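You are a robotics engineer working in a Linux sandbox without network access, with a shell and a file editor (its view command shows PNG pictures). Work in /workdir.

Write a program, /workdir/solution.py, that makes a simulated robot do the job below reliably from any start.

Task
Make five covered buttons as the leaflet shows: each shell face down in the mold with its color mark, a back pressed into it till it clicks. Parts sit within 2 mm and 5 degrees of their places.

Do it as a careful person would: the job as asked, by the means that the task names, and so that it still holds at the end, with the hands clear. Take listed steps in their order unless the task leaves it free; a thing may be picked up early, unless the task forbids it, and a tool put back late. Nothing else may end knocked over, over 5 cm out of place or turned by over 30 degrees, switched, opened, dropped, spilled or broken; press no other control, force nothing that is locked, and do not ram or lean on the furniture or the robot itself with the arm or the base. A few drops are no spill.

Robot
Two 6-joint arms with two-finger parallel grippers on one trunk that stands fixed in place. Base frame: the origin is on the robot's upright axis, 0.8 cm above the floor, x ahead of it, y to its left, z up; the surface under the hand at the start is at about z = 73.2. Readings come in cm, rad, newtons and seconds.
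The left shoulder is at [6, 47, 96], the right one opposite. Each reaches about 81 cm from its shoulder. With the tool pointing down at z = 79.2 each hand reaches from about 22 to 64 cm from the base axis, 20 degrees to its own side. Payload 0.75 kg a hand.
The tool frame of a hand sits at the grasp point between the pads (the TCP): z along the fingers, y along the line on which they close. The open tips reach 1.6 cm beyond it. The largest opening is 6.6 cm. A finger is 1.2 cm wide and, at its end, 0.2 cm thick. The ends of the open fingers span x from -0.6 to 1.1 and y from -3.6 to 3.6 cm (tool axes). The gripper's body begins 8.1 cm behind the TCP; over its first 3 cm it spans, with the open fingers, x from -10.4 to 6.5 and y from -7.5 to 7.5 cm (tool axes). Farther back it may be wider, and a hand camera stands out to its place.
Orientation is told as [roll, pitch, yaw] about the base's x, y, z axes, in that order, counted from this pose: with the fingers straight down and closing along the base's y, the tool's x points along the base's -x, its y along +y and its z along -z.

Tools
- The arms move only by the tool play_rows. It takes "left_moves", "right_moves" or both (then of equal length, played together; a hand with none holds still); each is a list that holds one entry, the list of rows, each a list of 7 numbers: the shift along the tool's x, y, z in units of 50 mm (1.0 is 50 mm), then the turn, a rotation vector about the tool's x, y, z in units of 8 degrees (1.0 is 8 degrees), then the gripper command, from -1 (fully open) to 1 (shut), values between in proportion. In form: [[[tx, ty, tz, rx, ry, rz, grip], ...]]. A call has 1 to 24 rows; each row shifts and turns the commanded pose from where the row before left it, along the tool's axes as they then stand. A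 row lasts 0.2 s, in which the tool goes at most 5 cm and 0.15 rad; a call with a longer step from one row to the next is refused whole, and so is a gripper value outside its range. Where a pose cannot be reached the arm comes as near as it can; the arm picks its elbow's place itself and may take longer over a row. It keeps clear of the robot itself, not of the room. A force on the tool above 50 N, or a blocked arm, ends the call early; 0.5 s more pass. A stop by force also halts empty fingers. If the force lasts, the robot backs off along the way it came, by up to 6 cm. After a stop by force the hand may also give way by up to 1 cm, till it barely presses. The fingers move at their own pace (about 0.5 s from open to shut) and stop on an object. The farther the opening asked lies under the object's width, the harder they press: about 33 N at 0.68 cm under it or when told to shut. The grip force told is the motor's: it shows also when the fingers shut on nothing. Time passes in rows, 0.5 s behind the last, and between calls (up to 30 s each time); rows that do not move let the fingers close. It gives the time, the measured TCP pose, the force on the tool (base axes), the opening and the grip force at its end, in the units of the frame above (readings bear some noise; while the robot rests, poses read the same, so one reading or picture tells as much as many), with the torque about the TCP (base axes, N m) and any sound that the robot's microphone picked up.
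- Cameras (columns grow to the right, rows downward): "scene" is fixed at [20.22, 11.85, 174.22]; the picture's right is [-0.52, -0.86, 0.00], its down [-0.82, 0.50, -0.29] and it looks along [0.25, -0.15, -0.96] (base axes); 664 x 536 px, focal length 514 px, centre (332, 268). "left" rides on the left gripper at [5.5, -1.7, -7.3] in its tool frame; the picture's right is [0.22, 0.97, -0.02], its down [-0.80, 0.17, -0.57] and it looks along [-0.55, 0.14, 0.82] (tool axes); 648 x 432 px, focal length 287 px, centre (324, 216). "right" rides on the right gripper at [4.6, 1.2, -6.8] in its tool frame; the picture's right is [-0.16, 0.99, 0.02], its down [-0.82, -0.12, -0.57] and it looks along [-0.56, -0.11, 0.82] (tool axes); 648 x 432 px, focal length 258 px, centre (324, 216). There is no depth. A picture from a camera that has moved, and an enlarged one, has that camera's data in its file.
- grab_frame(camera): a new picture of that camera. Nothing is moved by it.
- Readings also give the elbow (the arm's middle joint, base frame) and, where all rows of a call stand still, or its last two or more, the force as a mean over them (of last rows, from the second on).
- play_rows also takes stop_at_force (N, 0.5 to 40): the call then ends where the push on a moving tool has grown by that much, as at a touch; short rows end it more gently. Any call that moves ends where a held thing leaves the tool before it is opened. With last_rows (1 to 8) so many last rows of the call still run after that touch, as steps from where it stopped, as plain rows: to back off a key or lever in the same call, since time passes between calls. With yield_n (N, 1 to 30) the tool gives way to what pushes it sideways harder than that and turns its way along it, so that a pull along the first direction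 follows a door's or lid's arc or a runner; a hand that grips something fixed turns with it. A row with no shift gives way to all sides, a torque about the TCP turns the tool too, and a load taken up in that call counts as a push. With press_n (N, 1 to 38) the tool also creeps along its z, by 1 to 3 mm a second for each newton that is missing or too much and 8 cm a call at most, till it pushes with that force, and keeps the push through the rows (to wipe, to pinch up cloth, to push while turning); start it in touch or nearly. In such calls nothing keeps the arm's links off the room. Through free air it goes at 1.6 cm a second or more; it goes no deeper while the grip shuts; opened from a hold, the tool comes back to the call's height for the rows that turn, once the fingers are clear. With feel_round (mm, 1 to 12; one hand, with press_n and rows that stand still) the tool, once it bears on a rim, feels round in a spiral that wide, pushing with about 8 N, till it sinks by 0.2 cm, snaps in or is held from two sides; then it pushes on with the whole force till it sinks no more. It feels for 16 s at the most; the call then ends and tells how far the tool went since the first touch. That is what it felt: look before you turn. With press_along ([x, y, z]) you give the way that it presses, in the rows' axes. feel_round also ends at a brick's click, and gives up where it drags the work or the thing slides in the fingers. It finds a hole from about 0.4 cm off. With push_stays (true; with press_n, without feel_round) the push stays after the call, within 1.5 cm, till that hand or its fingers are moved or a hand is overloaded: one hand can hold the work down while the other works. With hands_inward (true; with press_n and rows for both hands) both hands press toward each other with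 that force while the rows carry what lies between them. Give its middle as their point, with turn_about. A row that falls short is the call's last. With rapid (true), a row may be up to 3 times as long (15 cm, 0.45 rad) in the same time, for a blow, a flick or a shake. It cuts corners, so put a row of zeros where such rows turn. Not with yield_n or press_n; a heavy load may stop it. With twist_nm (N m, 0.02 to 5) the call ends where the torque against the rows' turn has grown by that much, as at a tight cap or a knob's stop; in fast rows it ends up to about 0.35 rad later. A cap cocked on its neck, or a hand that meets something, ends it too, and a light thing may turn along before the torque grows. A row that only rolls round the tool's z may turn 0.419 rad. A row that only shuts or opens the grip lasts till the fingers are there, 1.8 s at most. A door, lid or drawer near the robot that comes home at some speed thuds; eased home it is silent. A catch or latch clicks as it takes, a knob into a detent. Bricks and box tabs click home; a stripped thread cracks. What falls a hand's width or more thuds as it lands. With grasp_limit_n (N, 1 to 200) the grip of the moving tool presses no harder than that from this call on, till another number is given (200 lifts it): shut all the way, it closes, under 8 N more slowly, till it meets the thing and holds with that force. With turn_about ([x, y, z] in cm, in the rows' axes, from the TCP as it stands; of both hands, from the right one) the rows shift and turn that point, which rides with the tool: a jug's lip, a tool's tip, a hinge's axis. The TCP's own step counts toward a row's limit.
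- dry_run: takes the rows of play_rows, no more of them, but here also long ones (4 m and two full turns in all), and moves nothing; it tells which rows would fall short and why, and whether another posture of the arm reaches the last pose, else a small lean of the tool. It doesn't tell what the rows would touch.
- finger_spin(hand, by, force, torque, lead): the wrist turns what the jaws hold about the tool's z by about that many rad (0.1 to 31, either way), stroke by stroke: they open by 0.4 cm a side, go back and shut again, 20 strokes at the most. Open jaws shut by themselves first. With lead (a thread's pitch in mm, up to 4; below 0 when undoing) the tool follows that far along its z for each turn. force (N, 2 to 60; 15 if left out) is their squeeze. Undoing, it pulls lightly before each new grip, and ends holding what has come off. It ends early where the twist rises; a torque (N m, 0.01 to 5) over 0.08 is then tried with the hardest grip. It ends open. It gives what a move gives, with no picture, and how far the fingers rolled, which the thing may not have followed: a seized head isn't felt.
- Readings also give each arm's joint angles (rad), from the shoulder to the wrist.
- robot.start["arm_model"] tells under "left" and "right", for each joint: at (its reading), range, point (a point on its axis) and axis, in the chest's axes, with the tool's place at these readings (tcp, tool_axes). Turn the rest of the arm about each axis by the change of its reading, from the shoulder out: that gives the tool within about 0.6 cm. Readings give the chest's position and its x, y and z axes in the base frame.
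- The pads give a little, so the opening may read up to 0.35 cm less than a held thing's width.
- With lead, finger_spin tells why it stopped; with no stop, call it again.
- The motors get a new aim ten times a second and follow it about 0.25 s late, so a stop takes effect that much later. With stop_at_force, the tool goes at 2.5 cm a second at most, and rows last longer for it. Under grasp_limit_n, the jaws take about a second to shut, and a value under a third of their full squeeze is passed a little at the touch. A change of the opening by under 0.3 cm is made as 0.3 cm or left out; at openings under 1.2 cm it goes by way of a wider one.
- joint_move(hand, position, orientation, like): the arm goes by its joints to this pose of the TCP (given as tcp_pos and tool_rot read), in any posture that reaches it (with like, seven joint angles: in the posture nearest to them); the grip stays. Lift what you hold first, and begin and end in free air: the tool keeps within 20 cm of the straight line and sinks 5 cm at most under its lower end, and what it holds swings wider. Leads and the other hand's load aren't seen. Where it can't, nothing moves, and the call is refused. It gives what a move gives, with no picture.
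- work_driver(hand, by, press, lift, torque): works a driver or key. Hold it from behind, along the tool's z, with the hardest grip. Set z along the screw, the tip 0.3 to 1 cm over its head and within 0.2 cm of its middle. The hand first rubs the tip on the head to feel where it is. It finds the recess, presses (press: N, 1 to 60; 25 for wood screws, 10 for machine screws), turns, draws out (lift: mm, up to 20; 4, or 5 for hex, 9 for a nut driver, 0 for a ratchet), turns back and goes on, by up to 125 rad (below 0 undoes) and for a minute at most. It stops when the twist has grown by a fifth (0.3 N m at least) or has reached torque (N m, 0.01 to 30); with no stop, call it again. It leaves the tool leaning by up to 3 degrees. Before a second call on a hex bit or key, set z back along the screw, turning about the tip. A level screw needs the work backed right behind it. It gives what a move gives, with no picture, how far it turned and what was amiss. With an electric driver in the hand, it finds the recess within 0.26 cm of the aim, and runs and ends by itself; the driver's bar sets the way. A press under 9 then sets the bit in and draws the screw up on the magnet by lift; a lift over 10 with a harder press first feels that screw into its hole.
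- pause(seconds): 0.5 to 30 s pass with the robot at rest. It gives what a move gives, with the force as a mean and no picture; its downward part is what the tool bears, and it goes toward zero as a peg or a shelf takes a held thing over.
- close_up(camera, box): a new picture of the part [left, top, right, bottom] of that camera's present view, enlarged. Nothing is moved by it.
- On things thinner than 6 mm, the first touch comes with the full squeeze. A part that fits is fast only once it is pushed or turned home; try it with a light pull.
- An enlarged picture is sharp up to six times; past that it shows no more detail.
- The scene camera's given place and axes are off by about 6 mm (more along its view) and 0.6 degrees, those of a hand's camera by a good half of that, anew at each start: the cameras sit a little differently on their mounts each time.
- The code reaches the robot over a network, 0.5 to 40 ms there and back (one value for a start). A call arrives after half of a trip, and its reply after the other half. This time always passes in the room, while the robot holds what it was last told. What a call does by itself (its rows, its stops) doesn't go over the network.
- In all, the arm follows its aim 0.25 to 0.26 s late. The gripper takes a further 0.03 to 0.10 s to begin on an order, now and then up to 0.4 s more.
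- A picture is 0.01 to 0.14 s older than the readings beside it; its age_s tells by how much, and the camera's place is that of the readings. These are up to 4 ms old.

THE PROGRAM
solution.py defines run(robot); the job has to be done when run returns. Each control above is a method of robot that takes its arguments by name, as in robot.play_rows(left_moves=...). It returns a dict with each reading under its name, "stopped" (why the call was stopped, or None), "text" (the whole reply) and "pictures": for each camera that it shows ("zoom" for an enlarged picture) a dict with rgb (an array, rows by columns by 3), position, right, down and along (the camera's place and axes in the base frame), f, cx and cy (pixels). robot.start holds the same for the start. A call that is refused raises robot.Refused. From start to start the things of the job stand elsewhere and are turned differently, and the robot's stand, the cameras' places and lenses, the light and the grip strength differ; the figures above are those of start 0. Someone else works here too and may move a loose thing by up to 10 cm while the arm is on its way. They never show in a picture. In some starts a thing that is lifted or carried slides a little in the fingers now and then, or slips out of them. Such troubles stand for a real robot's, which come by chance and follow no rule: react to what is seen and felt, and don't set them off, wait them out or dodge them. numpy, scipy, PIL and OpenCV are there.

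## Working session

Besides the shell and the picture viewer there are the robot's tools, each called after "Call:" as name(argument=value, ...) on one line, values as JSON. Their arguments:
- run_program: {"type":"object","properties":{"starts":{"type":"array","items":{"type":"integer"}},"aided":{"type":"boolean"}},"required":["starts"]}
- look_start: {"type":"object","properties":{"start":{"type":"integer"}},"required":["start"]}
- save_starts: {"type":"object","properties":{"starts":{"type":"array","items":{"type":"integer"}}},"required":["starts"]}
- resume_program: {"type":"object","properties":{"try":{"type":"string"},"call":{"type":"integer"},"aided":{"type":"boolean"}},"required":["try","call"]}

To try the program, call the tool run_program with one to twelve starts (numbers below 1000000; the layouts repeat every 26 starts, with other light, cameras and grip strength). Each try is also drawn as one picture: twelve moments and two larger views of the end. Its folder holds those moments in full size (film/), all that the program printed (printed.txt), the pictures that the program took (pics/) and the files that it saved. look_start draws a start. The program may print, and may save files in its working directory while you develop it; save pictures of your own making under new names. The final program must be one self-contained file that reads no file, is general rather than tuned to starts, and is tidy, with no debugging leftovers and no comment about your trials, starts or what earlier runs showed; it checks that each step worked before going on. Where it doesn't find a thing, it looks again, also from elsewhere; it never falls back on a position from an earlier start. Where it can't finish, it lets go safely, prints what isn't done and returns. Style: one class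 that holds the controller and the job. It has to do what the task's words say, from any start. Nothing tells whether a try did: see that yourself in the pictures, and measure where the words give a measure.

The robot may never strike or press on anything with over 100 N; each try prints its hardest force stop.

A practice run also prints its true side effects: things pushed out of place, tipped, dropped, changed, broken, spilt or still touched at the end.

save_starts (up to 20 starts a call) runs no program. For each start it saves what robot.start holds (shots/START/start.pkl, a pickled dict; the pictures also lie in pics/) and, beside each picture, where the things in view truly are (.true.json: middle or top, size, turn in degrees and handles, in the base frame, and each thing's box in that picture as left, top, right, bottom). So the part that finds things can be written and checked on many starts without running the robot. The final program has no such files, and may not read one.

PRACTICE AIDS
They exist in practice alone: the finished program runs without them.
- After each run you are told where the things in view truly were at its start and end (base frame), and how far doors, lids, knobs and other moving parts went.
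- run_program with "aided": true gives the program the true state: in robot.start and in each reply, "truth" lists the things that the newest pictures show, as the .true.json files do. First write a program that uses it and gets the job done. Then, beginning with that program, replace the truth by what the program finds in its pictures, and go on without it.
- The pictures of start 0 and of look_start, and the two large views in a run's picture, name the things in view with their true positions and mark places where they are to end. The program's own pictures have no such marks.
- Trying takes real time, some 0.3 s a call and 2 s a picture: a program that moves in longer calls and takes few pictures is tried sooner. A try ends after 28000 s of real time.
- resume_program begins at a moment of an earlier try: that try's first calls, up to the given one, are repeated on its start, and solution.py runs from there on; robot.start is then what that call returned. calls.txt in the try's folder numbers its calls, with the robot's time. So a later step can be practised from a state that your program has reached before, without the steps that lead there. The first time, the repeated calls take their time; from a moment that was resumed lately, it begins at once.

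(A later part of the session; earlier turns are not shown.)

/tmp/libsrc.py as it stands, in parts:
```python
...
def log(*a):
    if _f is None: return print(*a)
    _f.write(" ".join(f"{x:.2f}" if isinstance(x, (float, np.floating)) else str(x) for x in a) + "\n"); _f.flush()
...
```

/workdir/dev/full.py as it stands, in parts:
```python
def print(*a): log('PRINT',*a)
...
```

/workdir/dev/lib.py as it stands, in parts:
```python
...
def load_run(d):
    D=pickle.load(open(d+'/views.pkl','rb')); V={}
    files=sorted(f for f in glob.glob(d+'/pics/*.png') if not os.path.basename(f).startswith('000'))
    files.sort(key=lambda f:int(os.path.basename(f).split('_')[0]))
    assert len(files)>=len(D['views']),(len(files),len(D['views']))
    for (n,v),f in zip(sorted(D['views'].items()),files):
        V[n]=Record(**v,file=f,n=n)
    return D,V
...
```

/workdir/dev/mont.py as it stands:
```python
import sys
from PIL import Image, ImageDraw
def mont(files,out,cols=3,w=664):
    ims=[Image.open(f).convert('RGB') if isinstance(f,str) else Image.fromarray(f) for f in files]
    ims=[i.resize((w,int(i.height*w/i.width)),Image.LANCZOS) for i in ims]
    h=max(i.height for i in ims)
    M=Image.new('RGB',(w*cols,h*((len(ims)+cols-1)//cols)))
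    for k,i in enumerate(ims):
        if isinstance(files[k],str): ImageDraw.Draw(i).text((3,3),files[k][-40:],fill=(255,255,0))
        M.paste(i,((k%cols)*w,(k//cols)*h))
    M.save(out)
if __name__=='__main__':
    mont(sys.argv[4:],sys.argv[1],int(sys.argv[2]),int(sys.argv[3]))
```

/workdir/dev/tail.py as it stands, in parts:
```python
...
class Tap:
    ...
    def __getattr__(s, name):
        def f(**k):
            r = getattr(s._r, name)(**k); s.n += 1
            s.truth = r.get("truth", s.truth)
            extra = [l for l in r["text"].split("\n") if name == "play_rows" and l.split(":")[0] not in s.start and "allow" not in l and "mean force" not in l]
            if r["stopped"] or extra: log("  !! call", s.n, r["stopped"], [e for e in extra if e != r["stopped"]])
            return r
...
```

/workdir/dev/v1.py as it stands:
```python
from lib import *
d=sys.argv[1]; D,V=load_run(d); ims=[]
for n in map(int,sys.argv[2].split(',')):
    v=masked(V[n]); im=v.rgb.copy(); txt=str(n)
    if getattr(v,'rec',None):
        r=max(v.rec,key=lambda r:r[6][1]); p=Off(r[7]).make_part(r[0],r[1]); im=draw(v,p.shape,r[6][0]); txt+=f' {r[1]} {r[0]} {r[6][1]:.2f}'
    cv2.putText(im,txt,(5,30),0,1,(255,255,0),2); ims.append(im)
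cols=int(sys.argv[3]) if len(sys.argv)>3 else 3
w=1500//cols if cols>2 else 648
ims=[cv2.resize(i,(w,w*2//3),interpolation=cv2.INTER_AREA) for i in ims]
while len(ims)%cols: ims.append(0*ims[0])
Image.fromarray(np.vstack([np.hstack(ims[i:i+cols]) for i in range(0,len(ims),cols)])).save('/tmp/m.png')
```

```bash
cd /workdir && cat > dev/sum.py <<'E'
import sys,re
for d in sys.argv[1:]:
    out=[]
    for l in open(d+'/log.txt'):
        l=re.sub(' +',' ',l.strip())
        if l.startswith('complete'): w=l.split(); out.append(f'\n {w[1][2:]} {w[-2][4:]}{w[-1][0]}')
        elif l.startswith('scan'): out.append('scan')
        elif l.startswith('refind') or l.startswith('pull'): out.append(l.split()[0].upper()+l.split()[1])
        elif l.startswith('route'):
            m=re.search(r'plan\((\w)\w+ (\S+) w(\S+) pitch(\S+) skew(\S+) .*rest=(\w)',l); out.append(f"{m[1]}{float(m[2]):.0f}p{m[4]}"+(f'k{m[5]}' if m[5]!='0' else '')+('>' if m[6]=='T' else ''))
        elif l.startswith('PRINT'): out.append('['+l[6:].replace('Trying again: ','')+']')
        elif 'sure False' in l: out.append('?')
        elif l.startswith('!!') and 'snap' not in l: out.append(l[:110])
        elif l.startswith('END') or 'Error' in l or 'Mishap:' in l: out.append('\n '+l)
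        elif l.startswith('SEATED'):
            m=re.search(r'\[(.*)\] yaw (\S+) tilt (\S+)',l); v=[float(x) for x in m[1].split()]
            if max(map(abs,v))>.12 or float(m[3])>0 or ('back' in l and abs(abs(float(m[2]))-90)>3): out.append(f'S{v} {m[2]} t{m[3]}')
    s=' '.join(out); s=re.sub(r'\n (?=[^\n]{0,32}\n)','| ',s)
    print('==',d,s)
E
python3 dev/sum.py runs/021_*
```

```text
== runs/021_start47 | 32 11.2s scan l2p20 ? | 71 -11.2s l6p15> r2p20 | 131 11.2b scan r7p5> l2p25 | 218 -11.2b scan r2p20 | 271 6.2s l3p30 | 303 -6.2s l6p5> r2p20 | 374 6.2b scan r12p35> l4p35 
 450 -6.2b scan scan scan r3p25 !! call 478 stopped in row 9 (right hand): the held thing left the tool; the commanded pose is now the measure [the right arm was stopped: stopped in row 9 (right hand): the held thing left the tool; the commanded pose is now the measured one] [a medium back slipped out of the fingers] scan r4p30 | 522 0.0s l5p40 
 557 0.0b r9p30k14 S[-0.03, -0.04, 0.03] -76.0 t0.0 
 END 0.9446 [[26.5, 8.5, 2.7]] [(True, True), (True, True), (True, True), (True, True), (True, True)]
== runs/021_start52 | 32 11.2s scan l1p5 
 67 -11.2s scan scan l4p40 [the part cannot be put there as it is held] r2p10 | 152 11.2b scan r6p5> l1p5 | 228 -11.2b scan scan scan r2p20 | 285 6.2s l1p5 | 320 -6.2s l3p25 | 351 6.2b r7p15> l1p5 | 421 -6.2b r3p15 r3p-20 | 458 0.0s l2p15 | 490 0.0b r5p35 
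 END 0.9970 [[27.9, 9.0, 2.9]] [(True, True), (True, True), (True, True), (True, True), (True, True)]
== runs/021_start59 | 64 11.2s scan l2p15 ? | 105 -11.2s l6p15> r2p20 ? | 165 11.2b scan r7p5> l2p15 
 239 -11.2b scan scan scan r3p20 [a small back is not where it was] scan r3p25 | 319 6.2s l2p20 | 355 -6.2s l6p45 
 399 6.2b r23p50k29> !! call 421 None ["right hand out of reach, approached as far as the arm can: row 1 (row 1: the arm would meet !! call 422 None ["right hand out of reach, approached as far as the arm can: row 1 (row 1: the arm would meet !! call 423 None ["right hand out of reach, approached as far as the arm can: row 1 (row 1: the arm would meet !! call 424 None ["right hand out of reach, approached as far as the arm can: row 1 (row 1: the arm would meet !! call 425 None ["right hand out of reach, approached as far as the arm can: row 1 (row 1: the arm would meet !! call 426 None ['the right wrist leant on something, up to 6 N'] !! call 427 None ['the right wrist leant on something, up to 6 N'] [a medium back is not where it was] scan l3p25 
 474 -6.2b scan r4p30 REFIND_BLOCKn=506 REFIND_BLOCKn=512 REFIND_BLOCKn=518 REFIND_BLOCKn=524 [the mold does not show clearly] [a medium back is not where it was] scan r4p30 [a medium back is not where it was] scan r4p30 [a medium back is not where it was] scan r4p30 [a medium back is not where it was] scan r4p30 [a medium back is not where it was] scan r4p30 [a medium back is not where it was] scan r4p30 [a medium back is not where it was] scan r4p30 [a medium back is not where it was] scan r4p30 [a medium back is not where it was] scan r4p30 [a medium back is not where it was] scan r4p30 [a medium back is not where it was] 
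 <run_path>.Mishap: a medium back does not get to its seat 
 END 0.9334 [[26.1, 8.4, 2.7]] [(True, True), (True, True), (False, False), (True, False), (True, True)]
== runs/021_start68 | 32 11.2s scan l2p10 
 74 -11.2s l6p15> r2p10 [the part cannot be put there as it is held] r2p10 | 174 11.2b scan r7p5> l2p15 | 249 -11.2b scan r2p10 | 308 6.2s l2p20 | 344 -6.2s l5p45 
 384 6.2b r8p5> l3p20 !! call 430 stopped in row 9 (left hand): the held thing left the tool; the commanded pose is now the measured [the left arm was stopped: stopped in row 9 (left hand): the held thing left the tool; the commanded pose is now the measured one] [a medium back slipped out of the fingers] r8p5> l3p20 !! call 474 stopped in row 9 (left hand): the held thing left the tool; the commanded pose is now the measured [the left arm was stopped: stopped in row 9 (left hand): the held thing left the tool; the commanded pose is now the measured one] [a medium back slipped out of the fingers] scan l4p30 [the back does not click] l3p20 !! call 607 stopped in row 7 (left hand): the held thing left the tool; the commanded pose is now the measured [the left arm was stopped: stopped in row 7 (left hand): the held thing left the tool; the commanded pose is now the measured one] [a medium back slipped out of the fingers] scan r8p15> l3p20 [the back does not click] l3p20 !! call 821 stopped in row 2 (left hand): the force on the tool passed its limit at 50 N (the readings are fro !! call 822 None ['stops so far: 1, the hardest at 50 N'] !! call 823 None ['stops so far: 1, the hardest at 50 N'] !! call 824 None ['stops so far: 1, the hardest at 50 N'] !! call 825 None ['stops so far: 1, the hardest at 50 N'] !! call 826 None ['stops so far: 1, the hardest at 50 N'] !! call 827 None ['stops so far: 1, the hardest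 at 50 N'] !! call 828 None ['stops so far: 1, the hardest at 50 N'] !! call 829 None ['stops so far: 1, the hardest at 50 N'] !! call 830 None ['stops so far: 1, the hardest at 50 N'] !! call 831 None ['stops so far: 1, the hardest at 50 N'] !! call 832 None ['stops so far: 1, the hardest at 50 N'] !! call 833 None ['stops so far: 1, the hardest at 50 N'] !! call 834 None ['stops so far: 1, the hardest at 50 N'] !! call 835 None ['stops so far: 1, the hardest at 50 N'] !! call 836 None ['stops so far: 1, the hardest at 50 N'] !! call 837 None ['stops so far: 1, the hardest at 50 N'] !! call 838 None ['stops so far: 1, the hardest at 50 N'] !! call 839 None ['stops so far: 1, the hardest at 50 N'] !! call 840 None ['stops so far: 1, the hardest at 50 N'] !! call 841 None ['stops so far: 1, the hardest at 50 N'] !! call 842 None ['stops so far: 1, the hardest at 50 N'] !! call 843 None ['stops so far: 1, the hardest at 50 N'] !! call 844 None ['stops so far: 1, the hardest at 50 N'] !! call 845 None ['stops so far: 1, the hardest at 50 N'] !! call 846 None ['stops so far: 1, the hardest at 50 N'] !! call 847 None ['stops so far: 1, the hardest at 50 N'] !! call 848 None ['stops so far: 1, the hardest at 50 N'] !! call 849 None ['stops so far: 1, the hardest at 50 N'] !! call 850 None ['stops so far: 1, the hardest at 50 N'] !! call 851 None ['stops so far: 1, the hardest at 50 N'] !! call 852 None ['stops so far: 1, the hardest at 50 N'] !! call 853 None ['stops so far: 1, the hardest at 50 N'] !! call 854 None ['stops so far: 1, the hardest at 50 N'] !! call 855 None ['stops so far: 1, the hardest at 50 N'] !! call 856 None ['stops so far: 1, the hardest at 50 N'] !! call 857 None ['stops so far: 1, the hardest at 50 N'] !! call 858 None ['stops so far: 1, the hardest at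 50 N'] !! call 859 None ['stops so far: 1, the hardest at 50 N'] [the back does not click] 
 <run_path>.Mishap: a medium back does not get to its seat 
 END 1.0506 [[29.4, 9.5, 3.0]] [(True, True), (True, False), (False, False), (True, False), (True, True)]
== runs/021_start75 | 32 11.2s scan l2p5 
 69 -11.2s l5p40 [the part cannot be put there as it is held] r2p5 | 132 11.2b scan r6p-0> l1p5 | 196 -11.2b scan r2p5 | 240 6.2s l2p5 | 270 -6.2s l3p30 | 301 6.2b r6p5> l1p5 | 370 -6.2b r2p15 | 412 0.0s l2p15 | 446 0.0b r3p25 
 END 1.0739 [[30.1, 9.7, 3.1]] [(True, True), (True, True), (True, True), (True, True), (True, True)]
== runs/021_start76 | 32 11.2s scan l2p10 | 68 -11.2s l6p5> r2p5 | 124 11.2b scan r5p25 | 171 -11.2b scan r3p10 ? | 222 6.2s l2p20 | 254 -6.2s l6p5> r2p5 
 317 6.2b r4p-35 S[0.0, -0.06, -0.01] 35.8 t0.0 
 359 -6.2b r2p15 S[-0.0, -0.1, 0.06] -86.5 t0.0 | 410 0.0s l3p35 | 440 0.0b r1p5 
 END 1.0488 [[29.4, 9.4, 3.0]] [(True, True), (True, True), (True, True), (True, True), (True, True)]
```

```bash
cd /workdir && sed -i 's/and "mean force" not in l\]/and "mean force" not in l and "stops so far" not in l]/' dev/tail.py; cat > dev/seg.sh <<'E'
# seg.sh run from to
python3 - "$@" <<'P'
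import sys,re,glob
d=glob.glob('/workdir/runs/*'+sys.argv[1])[-1] if '_' in sys.argv[1] else sorted(glob.glob('/workdir/runs/*_start'+sys.argv[1]))[-1]
a,b=map(int,sys.argv[2:4]); n=0
for l in open(d+'/log.txt'):
    m=re.search(r'(?:n=|rec v|^\s+[a-z_]+ |call )(\d+)\b',l)
    if m: n=int(m[1])
    if a<=n<=b and 'sure True' not in l and not (len(sys.argv)>4 and re.search(sys.argv[4],l)): print(re.sub(r'(?<=[\s\[-])0\.','.',re.sub(' +',' ',l.strip())).replace(' tilt ',' t').replace(' yaw ',' y')[:260])
P
E
sh dev/seg.sh 68 405 560 'press |rec.* 0\.[0-3].\) $'
```

```text
rec v405 medium back 1 ([28.71 1.86 2.67] y-120.0 t1.0 .69) true [28.48 1.76] d3.4 y-120 t1
held [ .03 -. -.07] [ .67 .12 -.09]
settle 407 1 [ .15 .03 -.01] Fz 6.60
grip 408 1.51 .10
rec v412 medium back 1 ([28.52 1.76 .37] y59.9 t.1 .79) true [28.29 1.65] d3.4 y-120 t0
take n=412 t=407 cpu=70 medium back mold6.2
route 412 medium back mold6.2 -> plan(left 2.8 w1.4 pitch20 skew0 z0.39 rest=False)
rec v418 medium back 1 ([28.52 1.8 .34] y60.1 t.3 .69) true [28.29 1.65] d3.4 y-120 t0
settle 421 1 [ .05 -.05 .12] Fz 4.10
settle 427 6 [ .09 -.21 .22] Fz -5.30
grip 428 1.26 23.30
press_back n=428 t=424 cpu=71 left mold6.2
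!! call 430 stopped in row 9 (left hand): the held thing left the tool; the commanded pose is now the measured one []
PRINT Trying again: the left arm was stopped: stopped in row 9 (left hand): the held thing left the tool; the commanded pose is now the measured one
PRINT Trying again: a medium back slipped out of the fingers
take n=430 t=428 cpu=71 medium back mold6.2
route 430 medium back mold6.2 -> plan(right 8.0 w0.5 pitch5 skew0 z0.28 rest=True)
rec v435 medium back 1 ([ 55.33 -34.21 .98] y103.8 t23.1 .77) true [ 54.86 -34.65] d3.4 y-76 t23
settle 439 2 [-.01 .01 -.14] Fz 1.50
settle 445 6 [-.04 -.02 -.1 ] Fz -5.90
grip 446 .42 22.90
set_down n=446 t=449 cpu=74 right .
rec v452 medium back 1 ([28.73 2.08 2.58] y-119.0 t1.0 .78) true [28.47 1.96] d3.4 y61 t1
held [-.03 .01 .03] [ .48 -.71 -.72]
settle 453 0 [ .35 -.33 -.02] Fz 4.50
grip 454 1.51 .20
rec v458 medium back 1 ([28.76 1.46 .36] y-120.2 t.3 .75) true [28.5 1.36] d3.4 y60 t0
take n=458 t=461 cpu=75 medium back mold6.2
route 458 medium back mold6.2 -> plan(left 2.8 w1.4 pitch20 skew0 z0.39 rest=False)
rec v464 medium back 1 ([28.76 1.49 .34] y-120.0 t.3 .70) true [28.5 1.36] d3.4 y60 t0
settle 467 1 [ .02 -.01 .03] Fz 2.20
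settle 471 4 [ .03 -.07 -.01] Fz 2.60
grip 472 1.26 23.10
press_back n=472 t=476 cpu=76 left mold6.2
!! call 474 stopped in row 9 (left hand): the held thing left the tool; the commanded pose is now the measured one []
PRINT Trying again: the left arm was stopped: stopped in row 9 (left hand): the held thing left the tool; the commanded pose is now the measured one
PRINT Trying again: a medium back slipped out of the fingers
scan n=475 t=482 cpu=76 left back
rec v482 medium back 49 ([52.34 9.09 2.46] y37.6 t32.1 .37) true [53.41 7.73] d3.4 y85 t9
rec v484 medium back 1 ([53.65 8.04 4.02] y85.2 t8.1 .76) true [53.41 7.73] d3.4 y85 t9
colour [-.15 -.62 .77]
take n=484 t=482 cpu=99 medium back mold6.2
route 484 medium back mold6.2 -> plan(left 3.6 w1.4 pitch30 skew0 z0.45 rest=False)
rec v487 medium back 1 ([53.66 8.04 3.96] y-94.1 t8.8 .80) true [53.41 7.73] d3.4 y85 t9
settle 490 1 [-.07 .02 -.18] Fz 1.70
settle 496 6 [-.08 .06 -.05] Fz -5.50
grip 497 1.26 22.60
press_back n=497 t=516 cpu=100 left mold6.2
fit_block 499 (v499) .25 -> ([53.22 2.56 3.09] y.1 t.0 .47)
spot_block 499 v499 (1.05) -> ([53.36 2.49 3.05] y-.4 t.0 1.07)
fit_block 499 (v499) .40 -> ([53.22 2.56 3.09] y.1 t.0 .47)
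fit_block 500 (v499 v500) .08 -> ([53.2 2.55 3.1 ] y.1 t.0 .46)
fit_block 500 (v500) .08 -> ([53.18 2.55 3.11] y.1 t.0 .45)
rec v501 medium back 1 ([53.38 9.01 6.68] y90.8 t2.2 .75) true [53.15 8.82] d3.4 y90 t2
held [-. .18 -.02] [-.68 -2.14 -.67]
settle 511 8 [ .02 -.06 -.02] Fz 1.00
settle 513 2 [ .01 -.03 .25] Fz 7.00
settle 526 1 [ .01 . -.09] Fz -6.20
settle 528 2 [ .01 -.01 .21] Fz 3.30
settle 543 2 [ . .02 -.07] Fz -5.80
settle 545 2 [ .09 -.04 .35] Fz 2.40
```

```bash
cd /workdir && sh dev/seg.sh 59 399 430 'press |rec.* 0\.[0-3].\) $|call 42[2-4]'; echo; sh dev/seg.sh 59 485 545 'press |rec.* 0\.[0-3].\) $|block 5[12]'; echo;  sh dev/seg.sh 47 455 490 'press |rec.* 0\.[0-3].\) $'
```

```text
rec v399 medium shell 1 ([55.62 -8.27 3.08] y30.8 t.7 .78) true [55.37 -8.04] d3.5 y149 t0
SEATED medium shell mold-6.2 [-.1 .06 . ] y-.1 t.0
complete n=399 t=534 cpu=186 mold6.2 back
take n=399 t=534 cpu=186 medium back mold6.2
route 399 medium back mold6.2 -> plan(right 22.9 w0.5 pitch50 skew29 z0.81 rest=True)
rec v405 medium back 1 ([ 74.4 -32.58 .31] y-36.7 t.2 .77) true [ 73.92 -32.53] d3.0 y-37 t0
settle 408 1 [-. -.12 -.24] Fz 5.70
settle 414 6 [-. -.03 -.09] Fz -8.70
grip 415 .36 32.70
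set_down n=415 t=554 cpu=189 right .
rec v420 medium back 1 ([30.3 -1.37 2.72] y-.7 t1.6 .79) true [30.1 -.92] d3.0 y-1 t2
held [ .19 -.01 -.02] [-1.19 .92 .33]
!! call 421 None ["right hand out of reach, approached as far as the arm can: row 1 (row 1: the arm would meet the robot's body; short by .8 cm and .0 rad)", 'the right wrist leant on something, up to 5 N']
!! call 425 None ["right hand out of reach, approached as far as the arm can: row 1 (row 1: the arm would meet the robot's body; short by .5 cm and .017 rad)", 'the right wrist leant on something, up to 6 N']
settle 425 4 [ .7 -.13 1.71] Fz 7.40
!! call 426 None ['the right wrist leant on something, up to 6 N']
grip 426 1.45 .00
!! call 427 None ['the right wrist leant on something, up to 6 N']
PRINT Trying again: a medium back is not where it was

rec v487 medium back 1 ([ 48.52 -29.66 1.2 ] y98.6 t40.7 .85) true [ 47.85 -29.38] d3.0 y98 t41
settle 494 5 [.05 .06 .02] Fz 3.70
settle 501 7 [-.38 -.41 -.08] Fz 3.70
grip 502 1.09 33.50
press_back n=502 t=696 cpu=238 right mold-6.2
fit_block 506 (v506) .25 -> ([55.71 -2.58 2.71] y-.1 t.0 .00)
spot_block 506 v506 (0.93) -> None
fit_block 506 (v506) .40 -> ([55.71 -2.58 2.71] y-.1 t.0 .00)
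refind_block n=506 t=706 cpu=238
fit_block 509 (v509) .25 -> ([55.72 -2.54 2.71] y.2 t.0 .57)
refind_block n=512 t=720 cpu=238
refind_block n=518 t=733 cpu=239
refind_block n=524 t=747 cpu=240
PRINT Trying again: the mold does not show clearly
rec v529 medium back 1 ([ 25.46 -34.86 14.48] y130.4 t24.1 .40) true [ 24.87 -34.29] d3.0 y-52 t11
rec v529 medium back 49 ([ 25.38 -34.81 14.93] y128.3 t11.4 .71) true [ 24.87 -34.29] d3.0 y-52 t11
held [ .01 -.29 .06] [-19.24 3.4 2.55]
set_down n=529 t=754 cpu=242 right .
rec v534 medium back 1 ([31.5 -1.15 9.32] y-61.4 t8.7 .75) true [31.22 -.68] d3.0 y-62 t8
held [ . -.26 .06] [-19.28 3.29 2.29]
settle 540 4 [ .16 -.06 -.05] Fz 3.50
grip 541 2.21 .00
PRINT Trying again: a medium back is not where it was

scan n=458 t=472 cpu=64 right back
scan n=463 t=488 cpu=75 right back
rec v465 medium back 1 ([ 59.31 -48.97 1.35] y90.2 t.2 .73) true [ 59.26 -48.23] d3.0 y-89 t0
colour [-.82 .43 .39]
take n=465 t=488 cpu=77 medium back mold-6.2
route 465 medium back mold-6.2 -> plan(right 2.7 w1.2 pitch25 skew0 z0.42 rest=False)
rec v469 medium back 1 ([ 59.28 -48.91 1.28] y90.5 t.2 .82) true [ 59.26 -48.23] d3.0 y-89 t0
settle 472 1 [ .05 -.06 -.13] Fz 3.70
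settle 475 3 [ .1 .01 -.07] Fz -1.80
grip 476 1.12 32.00
press_back n=476 t=501 cpu=78 right mold-6.2
!! call 478 stopped in row 9 (right hand): the held thing left the tool; the commanded pose is now the measured one []
PRINT Trying again: the right arm was stopped: stopped in row 9 (right hand): the held thing left the tool; the commanded pose is now the measured one
PRINT Trying again: a medium back slipped out of the fingers
scan n=480 t=507 cpu=78 right back
rec v483 medium back 1 ([ 58.02 -27.67 .41] y166.2 t.2 .73) true [ 58.06 -27.04] d3.0 y-13 t0
colour [-.81 .5 .31]
take n=483 t=507 cpu=83 medium back mold-6.2
route 483 medium back mold-6.2 -> plan(right 4.5 w1.2 pitch30 skew0 z0.45 rest=False)
rec v487 medium back 1 ([ 58.07 -27.76 .32] y165.9 t.3 .84) true [ 58.06 -27.04] d3.0 y-13 t0
```

```bash
cd /workdir && sh dev/seg.sh 59 428 432; sh dev/seg.sh 59 543 558; cd dev; python3 - <<'E'
from lib import *
D,V=load_run('../runs/021_start59'); print([(n,int(V[n].f<400)) for n in V if 417<n<434 or 484<n<508 or 542<n<560])
a=D['arms'][1]; print(a.points,a.tool[:3,3],a.eye[:3,3])
E
```

```text
rec v430 medium back 1 ([30.29 -1.24 2.07] y179.1 t1.1 .00)
rec v430 medium back 49 ([30.29 -1.24 2.07] y179.1 t1.1 .00)
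PRINT Trying again: a medium back is not where it was
scan n=431 t=590 cpu=208 right back
rec v545 medium back 1 ([29.77 -1.19 .32] y-69.3 t1.2 .00)
rec v545 medium back 49 ([29.77 -1.19 .32] y-69.3 t1.2 .00)
PRINT Trying again: a medium back is not where it was
scan n=546 t=779 cpu=243 right back
rec v548 medium back 1 ([29.85 -1.43 .39] y111.4 t.3 .77) true [29.6 -.99] d3.0 y-69 t0
colour [ .31 .5 -.81]
take n=548 t=779 cpu=245 medium back mold-6.2
route 548 medium back mold-6.2 -> plan(right 4.1 w1.2 pitch30 skew0 z0.45 rest=False)
rec v552 medium back 1 ([29.85 -1.43 .39] y111.4 t.3 .00)
rec v552 medium back 49 ([29.85 -1.43 .39] y111.4 t.3 .00)
PRINT Trying again: a medium back is not where it was
scan n=553 t=788 cpu=246 right back
rec v555 medium back 1 ([29.85 -1.44 .39] y111.3 t.3 .78) true [29.6 -.99] d3.0 y-69 t0
colour [ .18 .6 -.78]
take n=555 t=788 cpu=248 medium back mold-6.2
route 555 medium back mold-6.2 -> plan(right 4.1 w1.2 pitch30 skew0 z0.45 rest=False)
[(419, 1), (420, 0), (429, 1), (430, 0), (432, 1), (433, 0), (486, 1), (487, 0), (489, 1), (506, 1), (544, 1), (545, 0), (547, 1), (548, 0), (551, 1), (552, 0), (554, 1), (555, 0), (558, 1), (559, 0)]
[[  5.99 -47.01  91.18]
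 [  5.99 -47.01  95.99]
 [ 15.26 -41.64 124.64]
 [ 32.54 -31.63 123.44]
 [ 41.18 -26.63 122.84]
 [ 41.02 -26.72 112.36]] [ 40.89 -26.81 102.86] [ 4.37  1.42 -8.09]
```

```bash
cd /workdir/dev; python3 v1.py ../runs/021_start59 419,429,486,487,489,506,551,552 4
```

```text
(no output)
```

View /tmp/m.png

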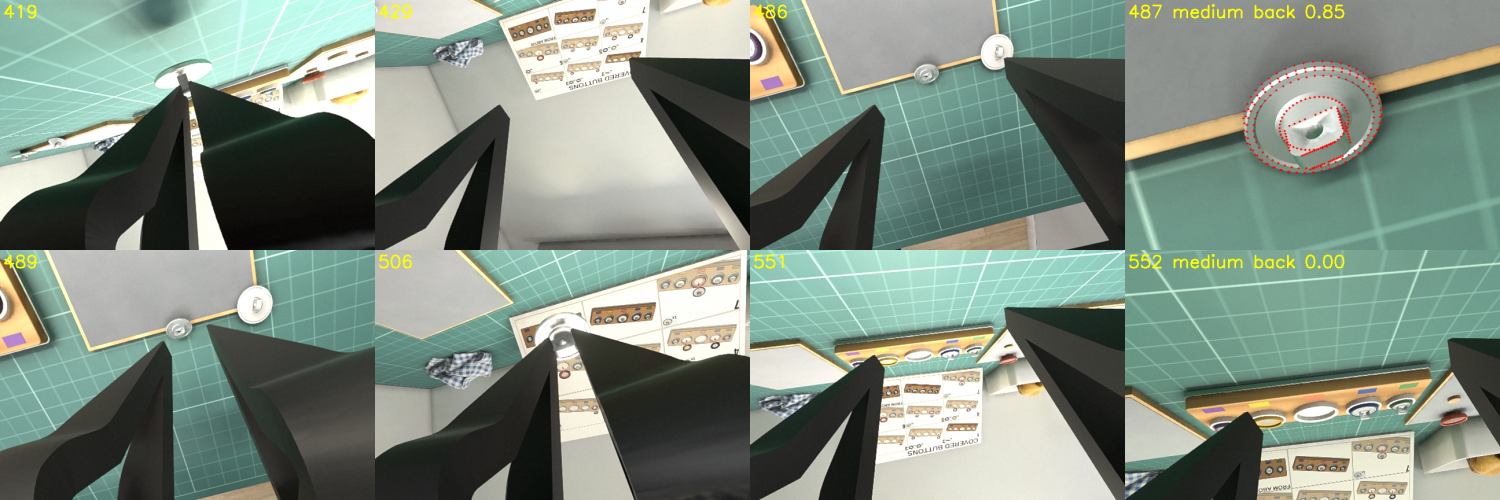

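```bash
cd /workdir/dev; python3 - <<'E'
from lib import *
D,V=load_run('../runs/021_start68'); print([(n,int(V[n].f<400)) for n in V if 474<n<502 or 606<n<620])
for n in (476,499,610): 
    if n in V: print(n,[(t['centre'],t['tilt']) for t in V[n].truth if 'medium' in t['name']])
E
python3 v1.py ../runs/021_start68 476,484,487,500 4; sh seg.sh 76 317 359 'press |fit_'
```

```text
[(476, 1), (477, 0), (478, 0), (479, 0), (480, 0), (481, 0), (482, 0), (483, 0), (484, 0), (486, 1), (487, 0), (489, 1), (499, 1), (500, 0), (501, 0), (609, 1), (610, 0), (611, 0), (612, 0), (613, 0), (614, 0), (615, 0), (616, 0), (617, 0)]
476 [([54.3, 4.7, 79.2], 9), ([54.3, 7.6, 79.0], 0)]
499 [([54.1, 5.8, 81.9], 2), ([54.2, 7.7, 79.0], 0)]
610 [([47.0, -16.8, 76.2], 28), ([54.7, 8.0, 78.7], 6)]
rec v317 medium shell 1 ([ 45.7 -16.7 3.46] y-3.6 t.1 .89) true [ 45.84 -16.58] d4.0 y-135 t0
SEATED medium shell mold-6.2 [ .06 -.04 -.01] y-.0 t.0
complete n=317 t=326 cpu=73 mold6.2 back
take n=317 t=326 cpu=73 medium back mold6.2
route 317 medium back mold6.2 -> plan(right 4.0 w0.5 pitch-35 skew0 z0.48 rest=False)
rec v322 medium back 1 ([ 37.16 -33.56 1.32] y-37.2 t40.4 .79) true [ 37.19 -33.49] d3.4 y143 t40
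settle 325 1 [-.04 .03 .03] Fz 3.70
settle 330 5 [ .01 -.02 -.04] Fz 1.00
grip 331 .42 29.60
press_back n=331 t=338 cpu=74 right mold6.2
rec v336 medium back 1 ([45.79 -3.81 6.47] y90.1 t1.2 .00)
rec v336 medium back 49 ([45.85 -3.68 6.29] y152.4 t16.6 .42) true [45.94 -3.72] d3.4 y90 t1
held [-.02 .32 .11] [-13.62 -9.1 -61.72]
rec v343 medium back 1 ([45.52 -3.53 6.6 ] y128.4 t.5 .40) true [45.36 -3.46] d3.4 y30 t16
rec v343 medium back 49 ([45.46 -3.57 6.37] y142.2 t39.2 .13)
held [-.02 .32 .11] [-13.62 -9.1 -61.72]
settle 346 1 [ . -.06 -.04] Fz 3.80
settle 348 2 [-.02 .04 -. ] Fz 4.00
!! call 351 None ['heard: snap']
grip 354 1.50 .00
rec v359 medium back 1 ([45.68 -3.71 3.48] y35.9 t.2 .77) true [45.75 -3.6 ] d3.4 y36 t0
SEATED medium back mold6.2 [ . -.06 -.01] y35.8 t.0
complete n=359 t=370 cpu=79 mold-6.2 back
take n=359 t=370 cpu=79 medium back mold-6.2
route 359 medium back mold-6.2 -> plan(right 2.1 w0.5 pitch15 skew0 z0.35 rest=False)
```

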